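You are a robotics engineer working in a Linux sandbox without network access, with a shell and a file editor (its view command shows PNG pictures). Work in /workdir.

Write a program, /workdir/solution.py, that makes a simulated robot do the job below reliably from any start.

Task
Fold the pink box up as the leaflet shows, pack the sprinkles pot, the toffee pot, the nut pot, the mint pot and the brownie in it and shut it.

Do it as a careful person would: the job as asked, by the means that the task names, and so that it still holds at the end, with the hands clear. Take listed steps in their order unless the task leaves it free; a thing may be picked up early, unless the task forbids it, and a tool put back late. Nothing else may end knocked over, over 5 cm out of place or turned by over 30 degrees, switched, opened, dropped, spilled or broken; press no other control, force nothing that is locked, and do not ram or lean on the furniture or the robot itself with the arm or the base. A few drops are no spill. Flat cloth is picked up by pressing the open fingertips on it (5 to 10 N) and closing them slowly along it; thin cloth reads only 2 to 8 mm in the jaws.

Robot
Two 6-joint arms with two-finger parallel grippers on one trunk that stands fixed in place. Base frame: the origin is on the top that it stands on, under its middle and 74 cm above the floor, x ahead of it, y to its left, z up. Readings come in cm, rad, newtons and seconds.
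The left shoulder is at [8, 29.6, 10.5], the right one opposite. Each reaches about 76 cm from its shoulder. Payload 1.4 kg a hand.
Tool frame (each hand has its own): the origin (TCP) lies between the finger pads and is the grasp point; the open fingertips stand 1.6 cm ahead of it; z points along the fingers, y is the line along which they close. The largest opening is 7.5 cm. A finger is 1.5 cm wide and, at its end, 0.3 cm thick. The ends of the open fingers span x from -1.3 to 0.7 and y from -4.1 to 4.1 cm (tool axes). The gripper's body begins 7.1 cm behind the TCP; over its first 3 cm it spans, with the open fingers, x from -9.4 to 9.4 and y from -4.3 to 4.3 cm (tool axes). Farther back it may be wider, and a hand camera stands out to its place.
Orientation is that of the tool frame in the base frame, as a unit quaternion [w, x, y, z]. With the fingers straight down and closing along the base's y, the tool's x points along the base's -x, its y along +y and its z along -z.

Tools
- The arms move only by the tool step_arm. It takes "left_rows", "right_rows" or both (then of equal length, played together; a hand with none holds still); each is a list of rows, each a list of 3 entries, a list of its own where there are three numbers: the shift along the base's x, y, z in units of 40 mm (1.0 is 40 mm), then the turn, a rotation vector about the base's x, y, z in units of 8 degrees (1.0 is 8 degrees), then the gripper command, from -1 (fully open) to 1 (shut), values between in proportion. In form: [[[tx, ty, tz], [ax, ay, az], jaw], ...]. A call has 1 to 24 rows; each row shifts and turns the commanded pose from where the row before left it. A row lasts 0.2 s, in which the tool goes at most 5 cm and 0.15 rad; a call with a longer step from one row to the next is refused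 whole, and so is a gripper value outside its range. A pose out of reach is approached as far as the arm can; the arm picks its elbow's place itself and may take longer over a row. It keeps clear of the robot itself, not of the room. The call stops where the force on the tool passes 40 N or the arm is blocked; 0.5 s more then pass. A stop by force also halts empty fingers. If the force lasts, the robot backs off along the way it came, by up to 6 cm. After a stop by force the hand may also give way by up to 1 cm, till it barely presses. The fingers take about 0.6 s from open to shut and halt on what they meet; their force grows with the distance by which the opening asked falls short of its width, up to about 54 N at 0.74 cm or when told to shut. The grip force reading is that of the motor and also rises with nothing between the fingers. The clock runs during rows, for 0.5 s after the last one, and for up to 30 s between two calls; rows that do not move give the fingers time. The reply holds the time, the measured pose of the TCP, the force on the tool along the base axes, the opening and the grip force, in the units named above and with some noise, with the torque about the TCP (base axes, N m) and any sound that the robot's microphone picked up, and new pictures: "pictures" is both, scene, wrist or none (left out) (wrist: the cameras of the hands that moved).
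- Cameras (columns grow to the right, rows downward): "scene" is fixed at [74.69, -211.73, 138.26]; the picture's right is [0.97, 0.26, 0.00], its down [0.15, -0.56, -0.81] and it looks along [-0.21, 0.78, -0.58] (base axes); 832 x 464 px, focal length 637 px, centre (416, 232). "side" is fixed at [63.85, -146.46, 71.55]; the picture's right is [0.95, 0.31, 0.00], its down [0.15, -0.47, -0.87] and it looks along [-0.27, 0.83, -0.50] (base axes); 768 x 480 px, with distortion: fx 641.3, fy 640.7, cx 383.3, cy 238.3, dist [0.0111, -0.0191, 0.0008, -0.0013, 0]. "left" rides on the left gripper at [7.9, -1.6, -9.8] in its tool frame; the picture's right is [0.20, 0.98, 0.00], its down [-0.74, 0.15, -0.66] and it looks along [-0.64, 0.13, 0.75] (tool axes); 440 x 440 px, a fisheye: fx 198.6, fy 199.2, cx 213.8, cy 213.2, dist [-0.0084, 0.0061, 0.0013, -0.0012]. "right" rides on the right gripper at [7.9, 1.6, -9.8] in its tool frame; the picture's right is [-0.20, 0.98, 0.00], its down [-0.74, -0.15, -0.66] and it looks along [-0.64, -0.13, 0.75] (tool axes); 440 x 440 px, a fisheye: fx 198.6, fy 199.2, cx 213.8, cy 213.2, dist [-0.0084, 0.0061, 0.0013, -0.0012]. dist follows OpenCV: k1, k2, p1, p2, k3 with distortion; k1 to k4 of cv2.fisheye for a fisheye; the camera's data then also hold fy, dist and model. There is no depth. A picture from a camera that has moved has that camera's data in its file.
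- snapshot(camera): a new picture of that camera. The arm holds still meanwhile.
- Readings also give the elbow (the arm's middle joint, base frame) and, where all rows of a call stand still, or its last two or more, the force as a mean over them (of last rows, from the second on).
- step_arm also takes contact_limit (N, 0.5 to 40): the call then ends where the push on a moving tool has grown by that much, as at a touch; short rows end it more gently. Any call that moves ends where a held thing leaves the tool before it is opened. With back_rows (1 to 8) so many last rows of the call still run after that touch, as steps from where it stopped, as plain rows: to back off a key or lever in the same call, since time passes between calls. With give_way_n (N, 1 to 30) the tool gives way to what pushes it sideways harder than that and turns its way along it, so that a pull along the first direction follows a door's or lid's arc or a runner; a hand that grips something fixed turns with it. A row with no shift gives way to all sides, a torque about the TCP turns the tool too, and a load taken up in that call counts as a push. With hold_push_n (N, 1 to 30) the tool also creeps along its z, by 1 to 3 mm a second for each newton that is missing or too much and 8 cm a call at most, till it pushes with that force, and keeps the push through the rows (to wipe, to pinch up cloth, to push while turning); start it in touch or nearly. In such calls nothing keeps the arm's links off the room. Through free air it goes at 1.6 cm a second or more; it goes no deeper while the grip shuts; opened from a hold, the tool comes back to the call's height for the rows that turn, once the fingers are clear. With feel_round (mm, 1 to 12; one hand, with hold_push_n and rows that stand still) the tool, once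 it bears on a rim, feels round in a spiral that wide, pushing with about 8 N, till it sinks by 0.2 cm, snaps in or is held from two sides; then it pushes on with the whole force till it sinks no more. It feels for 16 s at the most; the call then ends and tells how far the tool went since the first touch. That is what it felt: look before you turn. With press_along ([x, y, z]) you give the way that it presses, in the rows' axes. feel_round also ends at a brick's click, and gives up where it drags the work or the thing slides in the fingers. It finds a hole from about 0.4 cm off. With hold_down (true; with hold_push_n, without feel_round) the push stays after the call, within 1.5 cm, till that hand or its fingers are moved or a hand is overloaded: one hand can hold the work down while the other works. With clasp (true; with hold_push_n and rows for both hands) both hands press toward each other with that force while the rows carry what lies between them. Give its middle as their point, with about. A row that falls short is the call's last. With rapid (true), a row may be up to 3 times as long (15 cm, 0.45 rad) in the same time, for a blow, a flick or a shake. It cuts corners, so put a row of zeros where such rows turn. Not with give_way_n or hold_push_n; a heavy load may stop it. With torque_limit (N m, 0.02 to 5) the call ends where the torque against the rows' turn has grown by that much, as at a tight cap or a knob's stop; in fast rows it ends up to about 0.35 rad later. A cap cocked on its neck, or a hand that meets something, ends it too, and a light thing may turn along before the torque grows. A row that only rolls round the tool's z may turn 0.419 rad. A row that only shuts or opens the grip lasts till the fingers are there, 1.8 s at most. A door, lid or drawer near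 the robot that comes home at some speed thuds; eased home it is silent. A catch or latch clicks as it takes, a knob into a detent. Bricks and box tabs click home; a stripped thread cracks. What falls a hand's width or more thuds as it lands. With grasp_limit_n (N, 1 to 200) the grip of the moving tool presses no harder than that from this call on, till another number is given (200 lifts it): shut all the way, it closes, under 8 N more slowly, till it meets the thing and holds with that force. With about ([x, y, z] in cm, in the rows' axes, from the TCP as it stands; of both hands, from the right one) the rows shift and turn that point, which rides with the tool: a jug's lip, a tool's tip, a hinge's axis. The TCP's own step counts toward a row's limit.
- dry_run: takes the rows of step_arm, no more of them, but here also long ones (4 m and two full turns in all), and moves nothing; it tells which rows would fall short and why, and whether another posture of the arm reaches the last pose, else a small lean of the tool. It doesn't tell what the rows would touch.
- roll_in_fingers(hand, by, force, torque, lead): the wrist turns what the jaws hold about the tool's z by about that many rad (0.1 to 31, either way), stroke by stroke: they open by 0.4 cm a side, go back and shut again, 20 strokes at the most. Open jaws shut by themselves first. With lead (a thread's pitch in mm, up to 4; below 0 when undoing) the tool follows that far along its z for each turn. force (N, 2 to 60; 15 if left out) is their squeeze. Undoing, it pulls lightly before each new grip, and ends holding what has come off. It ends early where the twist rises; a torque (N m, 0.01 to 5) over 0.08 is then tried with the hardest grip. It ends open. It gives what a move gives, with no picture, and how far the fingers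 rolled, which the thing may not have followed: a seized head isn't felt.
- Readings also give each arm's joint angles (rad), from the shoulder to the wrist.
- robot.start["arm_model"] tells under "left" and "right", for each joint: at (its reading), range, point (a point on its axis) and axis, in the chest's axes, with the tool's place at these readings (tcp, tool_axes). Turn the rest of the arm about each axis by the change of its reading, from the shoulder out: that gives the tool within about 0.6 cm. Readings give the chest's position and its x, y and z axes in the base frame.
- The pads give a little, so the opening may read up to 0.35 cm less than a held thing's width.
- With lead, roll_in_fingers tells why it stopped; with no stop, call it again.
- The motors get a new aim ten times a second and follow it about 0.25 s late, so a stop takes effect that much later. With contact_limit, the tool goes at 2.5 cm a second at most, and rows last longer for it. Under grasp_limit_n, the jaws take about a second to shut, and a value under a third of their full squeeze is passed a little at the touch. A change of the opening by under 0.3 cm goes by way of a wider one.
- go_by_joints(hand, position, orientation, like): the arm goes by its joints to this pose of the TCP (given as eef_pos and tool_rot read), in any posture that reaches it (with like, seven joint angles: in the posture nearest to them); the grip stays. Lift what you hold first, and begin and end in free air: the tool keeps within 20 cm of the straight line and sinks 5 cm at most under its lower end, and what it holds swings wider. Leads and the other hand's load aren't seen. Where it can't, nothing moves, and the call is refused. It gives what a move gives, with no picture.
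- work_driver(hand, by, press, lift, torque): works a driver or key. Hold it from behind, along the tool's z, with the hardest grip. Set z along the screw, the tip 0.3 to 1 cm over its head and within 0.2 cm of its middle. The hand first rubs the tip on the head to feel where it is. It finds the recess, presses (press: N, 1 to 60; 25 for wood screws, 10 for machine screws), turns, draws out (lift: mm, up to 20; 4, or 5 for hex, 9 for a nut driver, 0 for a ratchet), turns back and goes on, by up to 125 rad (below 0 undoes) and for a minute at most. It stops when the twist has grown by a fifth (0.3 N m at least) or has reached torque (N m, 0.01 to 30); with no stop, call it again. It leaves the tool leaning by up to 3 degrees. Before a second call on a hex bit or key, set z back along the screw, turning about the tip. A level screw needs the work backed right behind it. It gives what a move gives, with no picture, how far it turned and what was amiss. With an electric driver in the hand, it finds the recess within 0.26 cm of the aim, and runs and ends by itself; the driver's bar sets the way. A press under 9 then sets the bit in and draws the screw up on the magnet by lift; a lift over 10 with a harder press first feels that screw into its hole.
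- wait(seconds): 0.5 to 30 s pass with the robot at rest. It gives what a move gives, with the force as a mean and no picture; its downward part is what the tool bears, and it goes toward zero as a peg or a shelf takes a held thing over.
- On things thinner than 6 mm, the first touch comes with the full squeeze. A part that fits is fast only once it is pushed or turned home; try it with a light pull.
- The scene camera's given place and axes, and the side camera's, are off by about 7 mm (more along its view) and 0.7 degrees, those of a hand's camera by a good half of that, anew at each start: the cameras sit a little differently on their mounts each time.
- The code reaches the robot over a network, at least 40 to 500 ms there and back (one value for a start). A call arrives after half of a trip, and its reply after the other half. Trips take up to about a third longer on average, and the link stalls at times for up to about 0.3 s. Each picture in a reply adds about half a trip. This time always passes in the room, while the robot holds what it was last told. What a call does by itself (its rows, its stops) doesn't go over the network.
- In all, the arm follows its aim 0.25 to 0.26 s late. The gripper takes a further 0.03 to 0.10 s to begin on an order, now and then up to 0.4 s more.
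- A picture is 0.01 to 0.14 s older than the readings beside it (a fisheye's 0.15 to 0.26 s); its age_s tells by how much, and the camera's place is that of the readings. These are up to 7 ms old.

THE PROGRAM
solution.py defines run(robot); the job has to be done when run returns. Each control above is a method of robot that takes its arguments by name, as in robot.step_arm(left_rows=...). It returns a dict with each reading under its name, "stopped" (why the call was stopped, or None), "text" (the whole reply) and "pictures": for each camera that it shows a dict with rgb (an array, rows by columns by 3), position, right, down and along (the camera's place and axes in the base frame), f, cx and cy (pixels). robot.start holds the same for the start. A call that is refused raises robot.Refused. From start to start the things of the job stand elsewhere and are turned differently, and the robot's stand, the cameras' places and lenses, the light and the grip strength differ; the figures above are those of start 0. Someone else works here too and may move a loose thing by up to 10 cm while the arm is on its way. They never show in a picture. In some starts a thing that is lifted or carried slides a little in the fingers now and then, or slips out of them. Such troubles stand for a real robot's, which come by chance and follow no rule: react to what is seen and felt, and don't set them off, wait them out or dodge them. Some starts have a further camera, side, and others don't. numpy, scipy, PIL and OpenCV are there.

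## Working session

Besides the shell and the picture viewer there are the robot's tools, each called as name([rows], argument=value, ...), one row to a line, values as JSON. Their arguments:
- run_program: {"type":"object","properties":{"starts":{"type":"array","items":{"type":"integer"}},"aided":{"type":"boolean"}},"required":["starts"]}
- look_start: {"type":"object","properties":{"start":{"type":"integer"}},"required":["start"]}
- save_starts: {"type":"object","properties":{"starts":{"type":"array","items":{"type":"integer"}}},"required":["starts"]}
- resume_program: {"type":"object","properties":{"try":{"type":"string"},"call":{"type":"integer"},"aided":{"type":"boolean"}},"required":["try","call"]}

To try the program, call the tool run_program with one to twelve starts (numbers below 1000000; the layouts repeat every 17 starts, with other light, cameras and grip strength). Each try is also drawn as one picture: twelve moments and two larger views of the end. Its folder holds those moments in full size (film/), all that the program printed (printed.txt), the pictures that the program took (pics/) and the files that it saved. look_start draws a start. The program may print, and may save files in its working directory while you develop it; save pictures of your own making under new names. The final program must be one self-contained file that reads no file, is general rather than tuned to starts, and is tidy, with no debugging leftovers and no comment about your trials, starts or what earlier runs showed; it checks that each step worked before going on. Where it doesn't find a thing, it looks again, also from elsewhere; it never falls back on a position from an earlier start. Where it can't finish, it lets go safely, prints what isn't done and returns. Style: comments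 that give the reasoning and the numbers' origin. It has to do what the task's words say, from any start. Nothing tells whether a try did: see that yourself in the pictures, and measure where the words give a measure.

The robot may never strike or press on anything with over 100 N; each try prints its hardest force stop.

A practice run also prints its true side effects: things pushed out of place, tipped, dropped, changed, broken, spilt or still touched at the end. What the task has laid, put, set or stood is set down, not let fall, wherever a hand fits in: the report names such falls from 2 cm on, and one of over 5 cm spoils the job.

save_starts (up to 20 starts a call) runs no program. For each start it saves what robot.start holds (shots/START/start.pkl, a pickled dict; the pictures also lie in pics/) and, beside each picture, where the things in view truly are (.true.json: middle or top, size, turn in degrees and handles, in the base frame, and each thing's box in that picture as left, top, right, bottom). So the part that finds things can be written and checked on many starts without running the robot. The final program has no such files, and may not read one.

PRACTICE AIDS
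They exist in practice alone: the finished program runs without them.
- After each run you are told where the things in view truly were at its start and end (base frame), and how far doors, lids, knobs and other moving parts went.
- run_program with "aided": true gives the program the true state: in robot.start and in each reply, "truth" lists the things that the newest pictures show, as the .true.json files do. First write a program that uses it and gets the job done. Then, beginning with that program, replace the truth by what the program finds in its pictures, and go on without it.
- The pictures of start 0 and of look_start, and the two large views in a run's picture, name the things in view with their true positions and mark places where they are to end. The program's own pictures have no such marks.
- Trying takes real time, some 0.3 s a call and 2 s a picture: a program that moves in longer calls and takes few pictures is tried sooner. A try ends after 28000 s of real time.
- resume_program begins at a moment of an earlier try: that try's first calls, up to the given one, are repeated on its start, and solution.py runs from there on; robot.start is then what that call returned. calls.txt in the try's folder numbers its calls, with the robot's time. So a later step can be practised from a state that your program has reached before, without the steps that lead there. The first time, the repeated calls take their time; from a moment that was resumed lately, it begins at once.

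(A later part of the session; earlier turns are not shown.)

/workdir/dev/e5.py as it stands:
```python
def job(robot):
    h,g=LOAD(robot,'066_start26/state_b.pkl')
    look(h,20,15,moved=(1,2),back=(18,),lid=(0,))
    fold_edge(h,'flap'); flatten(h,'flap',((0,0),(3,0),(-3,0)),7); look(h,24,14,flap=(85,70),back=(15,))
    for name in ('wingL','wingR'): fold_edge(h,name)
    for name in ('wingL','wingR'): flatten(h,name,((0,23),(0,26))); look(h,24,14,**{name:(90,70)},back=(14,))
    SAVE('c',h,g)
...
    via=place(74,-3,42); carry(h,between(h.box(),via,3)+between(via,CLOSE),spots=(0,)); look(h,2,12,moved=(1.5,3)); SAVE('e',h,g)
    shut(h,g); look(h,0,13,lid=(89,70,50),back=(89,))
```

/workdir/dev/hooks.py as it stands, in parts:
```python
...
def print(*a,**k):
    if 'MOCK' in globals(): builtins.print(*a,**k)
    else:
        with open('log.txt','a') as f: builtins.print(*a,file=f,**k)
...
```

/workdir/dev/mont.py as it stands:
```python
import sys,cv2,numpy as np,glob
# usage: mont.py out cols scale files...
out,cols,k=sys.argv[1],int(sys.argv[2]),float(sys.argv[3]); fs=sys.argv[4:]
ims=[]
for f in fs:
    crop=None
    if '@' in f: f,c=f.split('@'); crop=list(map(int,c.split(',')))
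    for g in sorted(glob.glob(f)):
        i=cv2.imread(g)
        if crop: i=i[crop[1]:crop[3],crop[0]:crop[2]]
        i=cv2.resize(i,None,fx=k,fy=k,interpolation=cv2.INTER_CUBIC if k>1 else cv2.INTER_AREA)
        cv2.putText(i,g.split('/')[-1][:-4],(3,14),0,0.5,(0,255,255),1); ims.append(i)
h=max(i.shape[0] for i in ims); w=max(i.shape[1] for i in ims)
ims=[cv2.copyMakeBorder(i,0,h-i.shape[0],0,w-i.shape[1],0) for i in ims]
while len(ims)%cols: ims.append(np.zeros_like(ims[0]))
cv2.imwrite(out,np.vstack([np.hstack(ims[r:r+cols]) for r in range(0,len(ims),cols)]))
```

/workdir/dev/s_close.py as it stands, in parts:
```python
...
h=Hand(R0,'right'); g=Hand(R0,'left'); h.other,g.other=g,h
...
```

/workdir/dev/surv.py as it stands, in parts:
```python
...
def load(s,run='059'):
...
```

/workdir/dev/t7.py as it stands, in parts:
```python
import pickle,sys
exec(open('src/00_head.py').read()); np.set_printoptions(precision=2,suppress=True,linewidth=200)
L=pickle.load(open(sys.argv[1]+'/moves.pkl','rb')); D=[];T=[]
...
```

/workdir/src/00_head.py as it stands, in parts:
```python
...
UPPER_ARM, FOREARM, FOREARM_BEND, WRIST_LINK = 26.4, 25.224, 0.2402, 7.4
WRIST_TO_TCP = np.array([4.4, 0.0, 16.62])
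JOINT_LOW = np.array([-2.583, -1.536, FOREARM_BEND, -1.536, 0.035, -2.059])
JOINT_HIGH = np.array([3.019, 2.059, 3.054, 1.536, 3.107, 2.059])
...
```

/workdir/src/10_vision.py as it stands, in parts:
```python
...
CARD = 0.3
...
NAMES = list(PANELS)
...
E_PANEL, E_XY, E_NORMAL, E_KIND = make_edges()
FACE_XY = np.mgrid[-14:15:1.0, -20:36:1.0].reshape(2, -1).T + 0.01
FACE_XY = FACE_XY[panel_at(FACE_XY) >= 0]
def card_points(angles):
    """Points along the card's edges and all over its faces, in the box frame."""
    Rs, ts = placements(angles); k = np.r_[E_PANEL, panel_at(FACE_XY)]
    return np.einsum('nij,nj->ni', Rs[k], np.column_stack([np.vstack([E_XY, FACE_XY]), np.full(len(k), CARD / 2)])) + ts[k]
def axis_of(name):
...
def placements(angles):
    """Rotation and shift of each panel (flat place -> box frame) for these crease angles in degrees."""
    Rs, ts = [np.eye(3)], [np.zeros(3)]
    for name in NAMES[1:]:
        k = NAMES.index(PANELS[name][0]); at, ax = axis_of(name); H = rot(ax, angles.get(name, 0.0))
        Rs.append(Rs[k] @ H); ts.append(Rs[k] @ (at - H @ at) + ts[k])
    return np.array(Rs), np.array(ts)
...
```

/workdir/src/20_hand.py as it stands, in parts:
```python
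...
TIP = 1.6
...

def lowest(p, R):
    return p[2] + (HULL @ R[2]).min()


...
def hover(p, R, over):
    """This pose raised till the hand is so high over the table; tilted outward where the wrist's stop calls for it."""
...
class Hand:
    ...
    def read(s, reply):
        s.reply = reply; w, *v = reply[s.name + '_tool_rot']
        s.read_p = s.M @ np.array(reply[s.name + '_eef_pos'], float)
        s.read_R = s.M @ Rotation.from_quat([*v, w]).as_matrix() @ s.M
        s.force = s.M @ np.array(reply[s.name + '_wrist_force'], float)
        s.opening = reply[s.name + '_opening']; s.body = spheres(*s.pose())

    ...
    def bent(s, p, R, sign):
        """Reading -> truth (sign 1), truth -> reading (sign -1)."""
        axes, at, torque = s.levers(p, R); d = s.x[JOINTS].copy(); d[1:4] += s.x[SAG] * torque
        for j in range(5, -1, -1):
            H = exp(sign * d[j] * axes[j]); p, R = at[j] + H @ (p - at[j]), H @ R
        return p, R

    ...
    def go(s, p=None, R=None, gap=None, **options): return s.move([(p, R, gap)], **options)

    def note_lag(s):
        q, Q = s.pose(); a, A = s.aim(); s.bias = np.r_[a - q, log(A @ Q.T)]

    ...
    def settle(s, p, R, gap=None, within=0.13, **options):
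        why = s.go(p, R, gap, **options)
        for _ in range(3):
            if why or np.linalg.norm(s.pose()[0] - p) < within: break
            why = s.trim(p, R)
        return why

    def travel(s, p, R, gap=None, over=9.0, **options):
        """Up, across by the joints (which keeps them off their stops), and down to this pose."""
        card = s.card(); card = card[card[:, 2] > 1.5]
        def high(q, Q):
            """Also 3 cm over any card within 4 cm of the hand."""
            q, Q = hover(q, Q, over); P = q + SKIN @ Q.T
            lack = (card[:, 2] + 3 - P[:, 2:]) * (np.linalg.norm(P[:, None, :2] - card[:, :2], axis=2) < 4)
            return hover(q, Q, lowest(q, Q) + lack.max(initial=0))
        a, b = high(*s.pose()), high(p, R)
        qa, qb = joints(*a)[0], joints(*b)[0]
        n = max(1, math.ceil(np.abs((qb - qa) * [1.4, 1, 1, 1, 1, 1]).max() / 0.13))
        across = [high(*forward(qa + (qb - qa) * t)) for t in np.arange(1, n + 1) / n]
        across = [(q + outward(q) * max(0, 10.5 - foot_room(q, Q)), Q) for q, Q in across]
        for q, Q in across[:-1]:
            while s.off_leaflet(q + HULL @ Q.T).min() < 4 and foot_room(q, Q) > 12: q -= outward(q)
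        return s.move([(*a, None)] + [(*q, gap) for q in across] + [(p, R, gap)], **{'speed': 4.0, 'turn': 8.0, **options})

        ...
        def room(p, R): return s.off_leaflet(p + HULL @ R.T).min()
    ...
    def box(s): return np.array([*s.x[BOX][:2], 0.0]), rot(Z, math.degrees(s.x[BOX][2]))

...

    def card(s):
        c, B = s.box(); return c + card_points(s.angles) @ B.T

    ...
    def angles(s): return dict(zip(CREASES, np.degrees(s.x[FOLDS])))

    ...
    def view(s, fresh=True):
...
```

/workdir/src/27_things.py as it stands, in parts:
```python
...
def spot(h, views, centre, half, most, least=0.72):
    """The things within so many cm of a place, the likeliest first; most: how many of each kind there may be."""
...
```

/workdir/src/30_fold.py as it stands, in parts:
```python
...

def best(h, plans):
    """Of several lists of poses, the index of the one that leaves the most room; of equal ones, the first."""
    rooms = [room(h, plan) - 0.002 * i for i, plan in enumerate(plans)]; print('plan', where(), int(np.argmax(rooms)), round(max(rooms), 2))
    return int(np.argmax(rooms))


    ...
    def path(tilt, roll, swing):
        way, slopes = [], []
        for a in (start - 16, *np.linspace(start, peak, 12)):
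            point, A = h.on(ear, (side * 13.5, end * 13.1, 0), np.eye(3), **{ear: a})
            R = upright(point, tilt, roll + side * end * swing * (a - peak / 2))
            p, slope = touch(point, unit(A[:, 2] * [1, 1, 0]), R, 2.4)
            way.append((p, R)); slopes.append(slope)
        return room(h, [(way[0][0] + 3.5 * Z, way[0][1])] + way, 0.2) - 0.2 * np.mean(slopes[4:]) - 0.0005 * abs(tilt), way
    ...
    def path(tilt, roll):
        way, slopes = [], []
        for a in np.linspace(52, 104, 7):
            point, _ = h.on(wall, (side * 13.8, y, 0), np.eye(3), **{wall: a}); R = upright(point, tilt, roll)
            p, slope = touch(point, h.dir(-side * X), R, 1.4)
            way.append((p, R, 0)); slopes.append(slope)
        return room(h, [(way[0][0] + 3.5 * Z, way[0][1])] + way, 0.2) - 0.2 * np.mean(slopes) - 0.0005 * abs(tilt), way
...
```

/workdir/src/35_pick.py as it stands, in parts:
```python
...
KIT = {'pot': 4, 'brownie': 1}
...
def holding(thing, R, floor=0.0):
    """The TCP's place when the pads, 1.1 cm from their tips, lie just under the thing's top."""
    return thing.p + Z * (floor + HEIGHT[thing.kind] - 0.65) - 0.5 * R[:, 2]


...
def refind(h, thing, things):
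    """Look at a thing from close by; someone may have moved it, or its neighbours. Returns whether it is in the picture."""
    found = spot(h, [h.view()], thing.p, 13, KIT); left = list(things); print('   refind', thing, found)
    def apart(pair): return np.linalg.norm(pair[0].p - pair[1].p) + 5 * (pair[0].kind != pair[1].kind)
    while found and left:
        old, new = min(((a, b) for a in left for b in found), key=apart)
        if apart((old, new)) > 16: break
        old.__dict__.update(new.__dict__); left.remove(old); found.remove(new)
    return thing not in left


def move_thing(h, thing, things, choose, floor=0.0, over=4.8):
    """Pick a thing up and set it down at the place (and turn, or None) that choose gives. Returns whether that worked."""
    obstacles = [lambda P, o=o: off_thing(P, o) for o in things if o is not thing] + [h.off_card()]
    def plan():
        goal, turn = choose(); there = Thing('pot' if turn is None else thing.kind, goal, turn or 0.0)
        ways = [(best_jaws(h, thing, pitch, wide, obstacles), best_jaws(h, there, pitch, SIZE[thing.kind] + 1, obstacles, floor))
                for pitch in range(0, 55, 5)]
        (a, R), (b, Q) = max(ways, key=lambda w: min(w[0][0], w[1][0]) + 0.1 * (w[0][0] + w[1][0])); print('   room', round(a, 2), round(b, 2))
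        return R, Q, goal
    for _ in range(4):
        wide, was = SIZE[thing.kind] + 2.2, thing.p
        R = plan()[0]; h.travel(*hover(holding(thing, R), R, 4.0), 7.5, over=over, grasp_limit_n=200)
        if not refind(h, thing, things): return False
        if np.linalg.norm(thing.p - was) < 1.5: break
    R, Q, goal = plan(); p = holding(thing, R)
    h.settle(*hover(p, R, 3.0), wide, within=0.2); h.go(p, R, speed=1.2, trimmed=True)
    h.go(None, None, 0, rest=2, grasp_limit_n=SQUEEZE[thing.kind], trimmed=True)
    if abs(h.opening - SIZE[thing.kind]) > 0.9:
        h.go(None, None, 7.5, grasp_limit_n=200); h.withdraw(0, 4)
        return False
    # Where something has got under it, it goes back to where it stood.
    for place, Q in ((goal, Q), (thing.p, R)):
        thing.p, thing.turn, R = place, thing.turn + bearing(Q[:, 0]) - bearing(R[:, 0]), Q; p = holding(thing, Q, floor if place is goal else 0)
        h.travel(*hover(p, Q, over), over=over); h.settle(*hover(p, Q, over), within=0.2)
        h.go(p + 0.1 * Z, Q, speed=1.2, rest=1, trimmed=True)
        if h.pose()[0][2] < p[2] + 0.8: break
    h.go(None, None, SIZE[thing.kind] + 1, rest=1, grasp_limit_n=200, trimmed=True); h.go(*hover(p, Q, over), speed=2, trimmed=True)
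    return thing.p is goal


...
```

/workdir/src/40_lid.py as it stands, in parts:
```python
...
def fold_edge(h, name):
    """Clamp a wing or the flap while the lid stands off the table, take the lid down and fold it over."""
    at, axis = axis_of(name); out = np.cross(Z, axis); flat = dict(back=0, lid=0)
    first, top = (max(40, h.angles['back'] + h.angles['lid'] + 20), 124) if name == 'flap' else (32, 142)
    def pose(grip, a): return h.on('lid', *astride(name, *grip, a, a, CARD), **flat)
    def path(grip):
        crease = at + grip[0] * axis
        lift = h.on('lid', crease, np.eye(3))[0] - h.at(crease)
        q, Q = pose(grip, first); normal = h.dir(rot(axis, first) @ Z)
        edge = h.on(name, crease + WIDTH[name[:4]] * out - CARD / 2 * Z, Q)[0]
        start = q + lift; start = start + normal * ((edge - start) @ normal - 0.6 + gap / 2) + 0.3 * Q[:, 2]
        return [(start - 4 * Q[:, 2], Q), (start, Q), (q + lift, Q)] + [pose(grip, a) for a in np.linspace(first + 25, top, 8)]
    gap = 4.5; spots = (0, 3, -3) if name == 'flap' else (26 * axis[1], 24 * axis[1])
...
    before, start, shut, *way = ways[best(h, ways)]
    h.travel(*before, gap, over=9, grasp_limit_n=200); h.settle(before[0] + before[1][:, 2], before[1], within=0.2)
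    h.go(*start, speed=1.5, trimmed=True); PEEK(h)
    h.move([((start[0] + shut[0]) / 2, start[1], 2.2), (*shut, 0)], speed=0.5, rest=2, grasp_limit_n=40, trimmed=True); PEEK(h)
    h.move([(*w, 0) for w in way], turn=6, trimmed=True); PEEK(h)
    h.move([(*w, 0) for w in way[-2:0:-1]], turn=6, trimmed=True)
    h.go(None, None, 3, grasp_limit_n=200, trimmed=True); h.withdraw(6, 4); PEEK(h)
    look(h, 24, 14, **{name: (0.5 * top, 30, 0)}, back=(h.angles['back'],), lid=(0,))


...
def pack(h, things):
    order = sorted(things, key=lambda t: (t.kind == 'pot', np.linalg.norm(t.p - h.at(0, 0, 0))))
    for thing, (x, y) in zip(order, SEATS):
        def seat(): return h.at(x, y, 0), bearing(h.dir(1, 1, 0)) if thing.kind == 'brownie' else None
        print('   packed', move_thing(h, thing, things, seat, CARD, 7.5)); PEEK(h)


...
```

View /workdir/runs/069_start26/film.png

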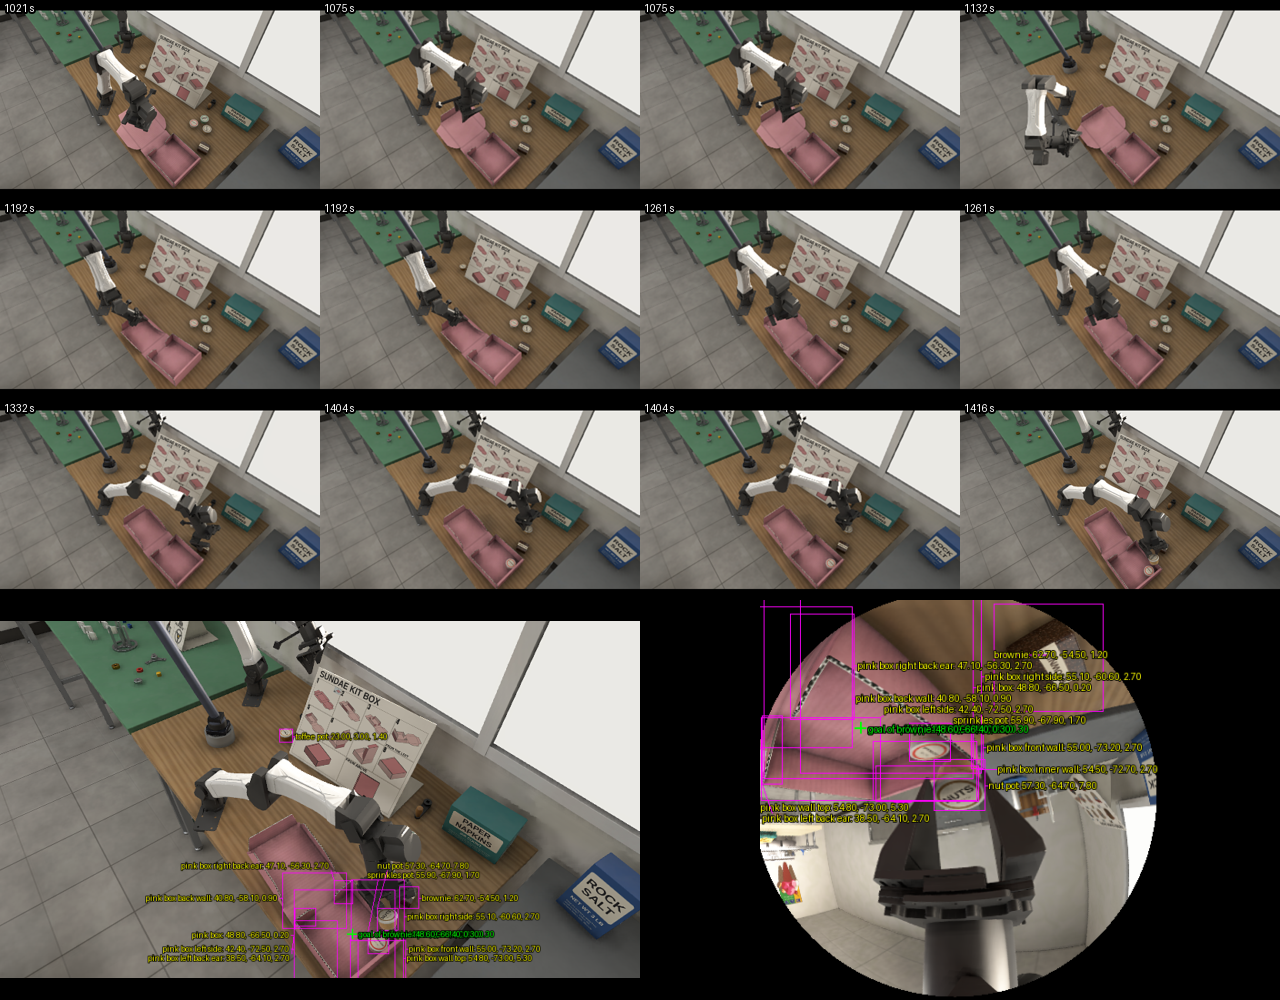

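```bash
cd /workdir && cat > dev/s_hit.py <<'E'
import sys,pickle; sys.path.insert(0,'dev')
from s_close import *
def show(run,state,sel,panels,**ang):
    n,d,more=pickle.load(open(f'runs/{run}/{state}','rb')); h.x[:]=d[0]['x']; c,B=h.box()
    L=pickle.load(open(f'runs/{run}/moves.pkl','rb'))
    Rs,ts=placements({**h.angles,'back':0,'lid':0,**ang}); k=np.isin(E_PANEL,[NAMES.index(p) for p in panels])
    C=(np.einsum('nij,nj->ni',Rs[E_PANEL][:,:,:2],E_XY)+ts[E_PANEL])[k]
    for cmd,p,R,F,T,why in L:
        p,R=h.bent(p,R,1); q=B.T@(p-c); Q=B.T@R
        if sel(q):
            loc=(C-q)@Q; m=(loc[:,2]<0)&(np.abs(loc[:,1])<5.5)&(loc[:,0]>-11)&(loc[:,0]<11)
            print(q.round(1),'z',Q[:,2].round(2),'x',Q[:,0].round(2),'F',(B.T@F).round(0),'T',(Q.T@B.T@T).round(1)); print('    card in tool axes',loc[m][np.argsort(loc[m][:,2])][::3][:8].round(1).tolist())
show('068_start26','state_wingR.pkl',lambda q:np.linalg.norm(q-[2.25,31.24,2.78])<0.7,['wingL','wingR'],wingL=88,wingR=95)
show('069_start26','state_c.pkl',lambda q:3<q[0]<7 and 24<q[1]<29 and q[2]<2.6 and False or np.linalg.norm(q-[5.2,26.9,2.3])<1,['flap'],flap=78)
E
python3 dev/s_hit.py; python3 dev/mont.py m.png 2 2.2 'runs/068_start26/pics/664_side.png@250,170,470,330' 'runs/069_start26/pics/624_side.png@250,170,470,330'
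```

```text
[ 2.3 31.2  2.8] z [ 0.34  0.03 -0.94] x [ 0.94 -0.    0.34] F [-1.  7. 22.] T [-1.8 -2.4  0.4]
    card in tool axes [[-9.6, 5.3, -5.4], [-9.6, 3.9, -5.4], [-9.6, 2.5, -5.3], [-9.8, 1.6, -4.7], [-10.2, 1.1, -3.4], [-10.6, 0.6, -2.2]]
[ 2.3 31.1  2.8] z [ 0.34  0.02 -0.94] x [ 0.94 -0.    0.34] F [-0. 11. 26.] T [-1.9 -2.7  0.5]
    card in tool axes [[-9.6, 5.2, -5.4], [-9.6, 3.8, -5.4], [-9.6, 2.5, -5.3], [-9.8, 1.5, -4.7], [-10.2, 1.0, -3.4], [-10.6, 0.6, -2.2]]
```

View /workdir/m.png

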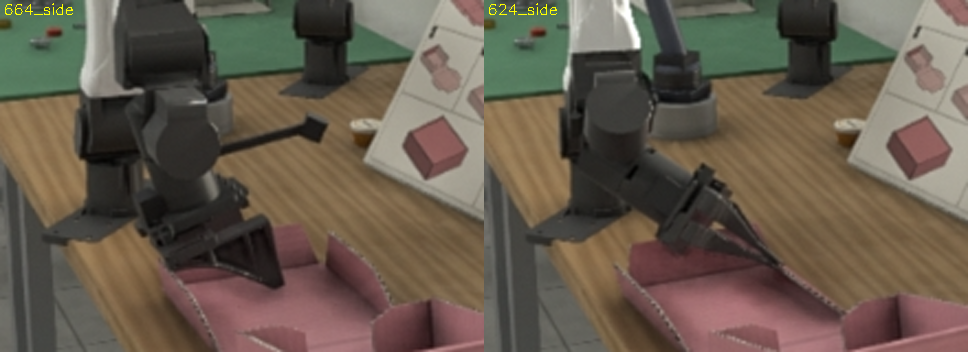

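```bash
cd /workdir && python3 - <<'E'
def sub(f,a,b,n=1):
    s=open(f).read(); assert a in s,(f,a); open(f,'w').write(s.replace(a,b,n))
sub('src/00_head.py','-1.536, FOREARM_BEND, -1.536','-1.536, FOREARM_BEND + 0.2, -1.536')
f='src/10_vision.py'
sub(f,'def card_points(angles):','def card_points(angles, names=NAMES):')
sub(f,"    return np.einsum('nij,nj->ni', Rs[k], np.column_stack([np.vstack([E_XY, FACE_XY]), np.full(len(k), CARD / 2)])) + ts[k]","    P = np.einsum('nij,nj->ni', Rs[k], np.column_stack([np.vstack([E_XY, FACE_XY]), np.full(len(k), CARD / 2)])) + ts[k]\n    return P[np.isin(k, [NAMES.index(n) for n in names])]")
f='src/20_hand.py'
sub(f,'''    def card(s):
        c, B = s.box(); return c + card_points(s.angles) @ B.T''','''    def card(s, names=NAMES, **angles):
        c, B = s.box(); return c + card_points({**s.angles, **angles}, names) @ B.T''')
sub(f,'def lowest(p, R):','''def off_hand(P, p, R):
    """How far points are from the hand's body, wrist, camera and shut fingers."""
    q = (P - p) @ R; d = TIP - q[:, 2]
    blocks = (((-3.7, 0, -8.5), (5.7, 4.3, 1.7)), ((-4.4, 0, -15), (4, 4, 5)), ((8.5, 1.6, -10.5), (1.5, 1.5, 1.5)))
    fingers = np.max([0.84 * (-q[:, 0] - 0.7 - 0.65 * d), q[:, 0] - 1.4, np.abs(q[:, 1]) - 0.5 - 0.2 * d, -d, d - 8.7], 0)
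    return np.min([fingers] + [(np.abs(q - middle) - half).max(1) for middle, half in blocks], 0)


def lowest(p, R):''')
sub(f,'def travel(s, p, R, gap=None, over=9.0, **options):','def travel(s, p, R, gap=None, over=9.0, clear=3.0, **options):')
sub(f,'"""Also 3 cm over any card','"""Also so far clear over any card'); sub(f,'card[:, 2] + 3 -','card[:, 2] + clear -')
sub(f,'    def travel(s,','''    def descend(s, p, R, heights, gap=None):
        """Down to this pose in stages. The joints' friction then acts one way only, and each stage makes up for the last one's error."""
        s.go(p + heights[0] * Z, R, gap, speed=2)
        for z in heights[1:]: s.note_lag(); s.go(p + z * Z, R, speed=1.5, trimmed=True)

    def travel(s,''')
f='src/30_fold.py'
sub(f,'''def best(h, plans):
    """Of several lists of poses, the index of the one that leaves the most room; of equal ones, the first."""
    rooms = [room(h, plan) - 0.002 * i for i, plan in enumerate(plans)];''','''def best(h, plans, avoid=None):
    """Of several lists of poses, the index of the one that leaves the most room, also to these points; of equal ones, the first."""
    def spared(plan): return 1 if avoid is None else min(off_hand(avoid, p, R).min() for p, R, *_ in plan) / 8
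    rooms = [min(room(h, plan), spared(plan)) - 0.05 * i / len(plans) for i, plan in enumerate(plans)];''')
f='src/40_lid.py'
sub(f,'''    first, top = (max(40, h.angles['back'] + h.angles['lid'] + 20), 124) if name == 'flap' else (32, 142)
''','''    first, tops = (max(40, h.angles['back'] + h.angles['lid'] + 20), (124,)) if name == 'flap' else (32, (140, 130, 120))
''')
sub(f,'def path(grip):','def path(top, *grip):')
sub(f,'''spots = (0, 3, -3) if name == 'flap' else (26 * axis[1], 24 * axis[1])
    ways = [path((along, pitch, cam)) for along in spots for pitch in (0, 15, -15, 25, -25, 33, -33, 40, -40) for cam in (1, -1)]
    before, start, shut, *way = ways[best(h, ways)]''','''spots = (0, 3, -3) if name == 'flap' else (24 * axis[1], 22 * axis[1], 26 * axis[1])
    grips = [(top, along, pitch, cam) for top in tops for along in spots for pitch in (0, 15, -15, 25, -25, 33, -33, 40, -40) for cam in (1, -1)]
    others = h.card([n for n in ('flap', 'wingL', 'wingR') if n != name], **flat)
    grip = grips[best(h, [path(*g) for g in grips], others)]; top = grip[0]; print('plan', grip)
    before, start, shut, *way = path(*grip)''')
f='src/35_pick.py'
sub(f,'''    found = spot(h, [h.view()], thing.p, 13, KIT); left = list(things); print('   refind', thing, found)
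    def apart(pair): return np.linalg.norm(pair[0].p - pair[1].p) + 5 * (pair[0].kind != pair[1].kind)
''','''    found = spot(h, [h.view()], thing.p, 13, KIT); left = list(things); print('   refind', thing, found)
    # A doubtful find may confirm a thing where it was, but not move it.
    def apart(pair): return (np.linalg.norm(pair[0].p - pair[1].p) + 99 * (pair[0].kind != pair[1].kind)) * (1 if pair[1].score > 0.85 else 6)
''')
sub(f,'''    h.settle(*hover(p, R, 3.0), wide, within=0.2); h.go(p, R, speed=1.2, trimmed=True)
''','''    h.descend(p, R, (2.2, 0.9, 0), wide)
''')
sub(f,'''        h.travel(*hover(p, Q, over), over=over); h.settle(*hover(p, Q, over), within=0.2)
        h.go(p + 0.1 * Z, Q, speed=1.2, rest=1, trimmed=True)
''','''        h.travel(*hover(p, Q, over), over=over, clear=5); h.descend(p, Q, (over - 2.2, over - 3.5, 0.9, 0))
''')
sub(f,'h.travel(*hover(holding(thing, R), R, 4.0), 7.5','h.travel(*hover(holding(thing, R), R, 4.4), 7.5')
sub(f,'floor=0.0, over=4.8)','floor=0.0, over=5.5)')
sub(f,"h.go(*hover(p, Q, over), speed=2, trimmed=True)","h.go(*hover(p, Q, over - 1.5), speed=2, trimmed=True)")
sub('src/40_lid.py','CARD, 7.5)','CARD, 9.5)')
E
sed -i "s/(-3,0)),7)/(-3,0)),8)/; s/flatten(h,name,((0,23),(0,26)))/flatten(h,name,((0,23),(0,26)),8)/" dev/e5.py
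sh b.sh dev/e5.py && time python3 dev/mock.py 9
```

```text
plan fold_edge:1338 24 0.1
plan (124, 3, 25, 1)
plan flatten:973 18 0.08
plan fold_edge:1338 120 0.15
plan (120, np.float64(24.0), -33, 1)
plan fold_edge:1338 141 0.08
plan (120, np.float64(-22.0), 40, -1)
plan flatten:973 0 0.3
plan flatten:973 1 0.3
   room 0.89 0.86
   room 0.89 0.86
   !! thing 0.2 right descend:552
   !! thing 0.4 right descend:553
   !! thing 0.4 right descend:553
   !! thing -0.8 right descend:553
   !! thing -1.7 right descend:553
   room 0.9 0.88
   room 0.9 0.88
   !! thing 0.3 right descend:552
   !! thing 0.3 right descend:553
   !! thing 0.3 right descend:553
   !! thing -0.7 right descend:553
   !! thing -1.5 right descend:553
   room 0.51 0.89
   room 0.51 0.89
   !! margin -0.2 row 0 of 1 descend:552 [-0.28  1.24  0.24  1.09  1.34 -0.29] [-0.2] [ 64.5  -44.34   4.87]
   !! thing 0.2 right descend:552
   !! thing -0.3 right descend:553
   !! low -3.05 descend:553
   !! thing 0.4 right descend:553
   !! margin -0.2 row 0 of 1 descend:552 [-0.67  1.13  0.24  1.25  1.88  0.53] [-0.2] [ 49.55 -68.09  10.13]
   !! margin -0.15 row 4 of 5 descend:553 [-0.67  1.13  0.29  1.2   1.88  0.53] [ 0.01 -0.01 -0.04 -0.08 -0.15] [ 49.56 -68.1    8.83]
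   !! thing 0.3 right descend:553
   !! thing -0.8 right descend:553
   !! thing -1.4 right descend:553
   room 0.48 0.4
   room 0.48 0.4
   !! thing 0.3 right descend:552
   !! thing 0.3 right descend:553
   !! thing 0.3 right descend:553
   !! thing -1.1 right descend:553
   !! thing -1.6 right descend:553
   room 0.62 0.61
   room 0.62 0.61
   !! thing 0.6 right descend:552
   !! thing 0.6 right descend:553
   !! thing 0.6 right descend:553
   !! margin -0.2 row 1 of 2 descend:552 [-0.71  1.1   0.24  1.69  1.45 -0.64] [-0.16 -0.2 ] [ 42.27 -61.99  10.21]
   !! margin -0.2 row 1 of 4 descend:553 [-0.71  1.16  0.24  1.64  1.45 -0.64] [-0.05 -0.2  -0.2  -0.2 ] [ 42.17 -61.9    6.6 ]
   !! thing 1.0 right descend:553
   !! thing -0.6 right descend:553
   !! thing -1.5 right descend:553
plan carry:1018 12 0.27
   !! other arm 2.8 row 1 of 2 left shut:1389
   !! other arm 2.6 row 1 of 2 left shut:1389
   !! other arm 2.6 row 0 of 2 left shut:1391
   !! other arm 2.6 row 0 of 2 left shut:1391
   !! other arm 2.7 row 0 of 2 left shut:1391
   !! other arm 2.9 row 0 of 2 left shut:1391
mock done
real	0m21.210s
user	0m21.173s
sys	0m0.245s
```

```bash
cd /workdir && wc -l src/*.py dev/*.py && cat dev/e5.py
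```

```text
   147 src/00_head.py
   237 src/10_vision.py
   304 src/20_hand.py
    49 src/25_find.py
    18 src/26_start.py
    90 src/27_things.py
   357 src/30_fold.py
   106 src/35_pick.py
    89 src/40_lid.py
    38 src/50_job.py
    24 dev/cam.py
   181 dev/card.py
    10 dev/clear.py
    15 dev/common.py
    13 dev/dbg.py
    13 dev/e1.py
     8 dev/e10.py
    20 dev/e2.py
    19 dev/e3.py
     8 dev/e4.py
    10 dev/e5.py
    17 dev/e6.py
     9 dev/e7.py
     8 dev/e8.py
     9 dev/e9.py
   101 dev/hooks.py
    35 dev/kin.py
    21 dev/lay.py
    59 dev/lib0.py
    52 dev/mock.py
    16 dev/mont.py
    17 dev/rect.py
    31 dev/s_close.py
    17 dev/s_close2.py
    17 dev/s_close3.py
    47 dev/s_far.py
    31 dev/s_front.py
    14 dev/s_hit.py
    35 dev/s_tilt.py
    13 dev/surv.py
    15 dev/t1.py
     5 dev/t10.py
    15 dev/t11.py
    16 dev/t12.py
    12 dev/t13.py
    12 dev/t14.py
    24 dev/t15.py
    26 dev/t2.py
    12 dev/t3.py
    44 dev/t4.py
    11 dev/t5.py
    12 dev/t6.py
    12 dev/t7.py
    16 dev/t8.py
     7 dev/t9.py
    42 dev/vis.py
  2586 total
def job(robot):
    h,g=LOAD(robot,'066_start26/state_b.pkl')
    look(h,20,15,moved=(1,2),back=(18,),lid=(0,))
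    fold_edge(h,'flap'); flatten(h,'flap',((0,0),(3,0),(-3,0)),8); look(h,24,14,flap=(85,70),back=(15,))
    for name in ('wingL','wingR'): fold_edge(h,name)
    for name in ('wingL','wingR'): flatten(h,name,((0,23),(0,26)),8); look(h,24,14,**{name:(90,70)},back=(14,))
    SAVE('c',h,g)
    g.draw_in(15); look(h,0,12); pack(h,THINGS); THINGS[:]=[]; look(h,0,12); SAVE('d',h,g)
    via=place(74,-3,42); carry(h,between(h.box(),via,3)+between(via,CLOSE),spots=(0,)); look(h,2,12,moved=(1.5,3)); SAVE('e',h,g)
    shut(h,g); look(h,0,13,lid=(89,70,50),back=(89,))
```

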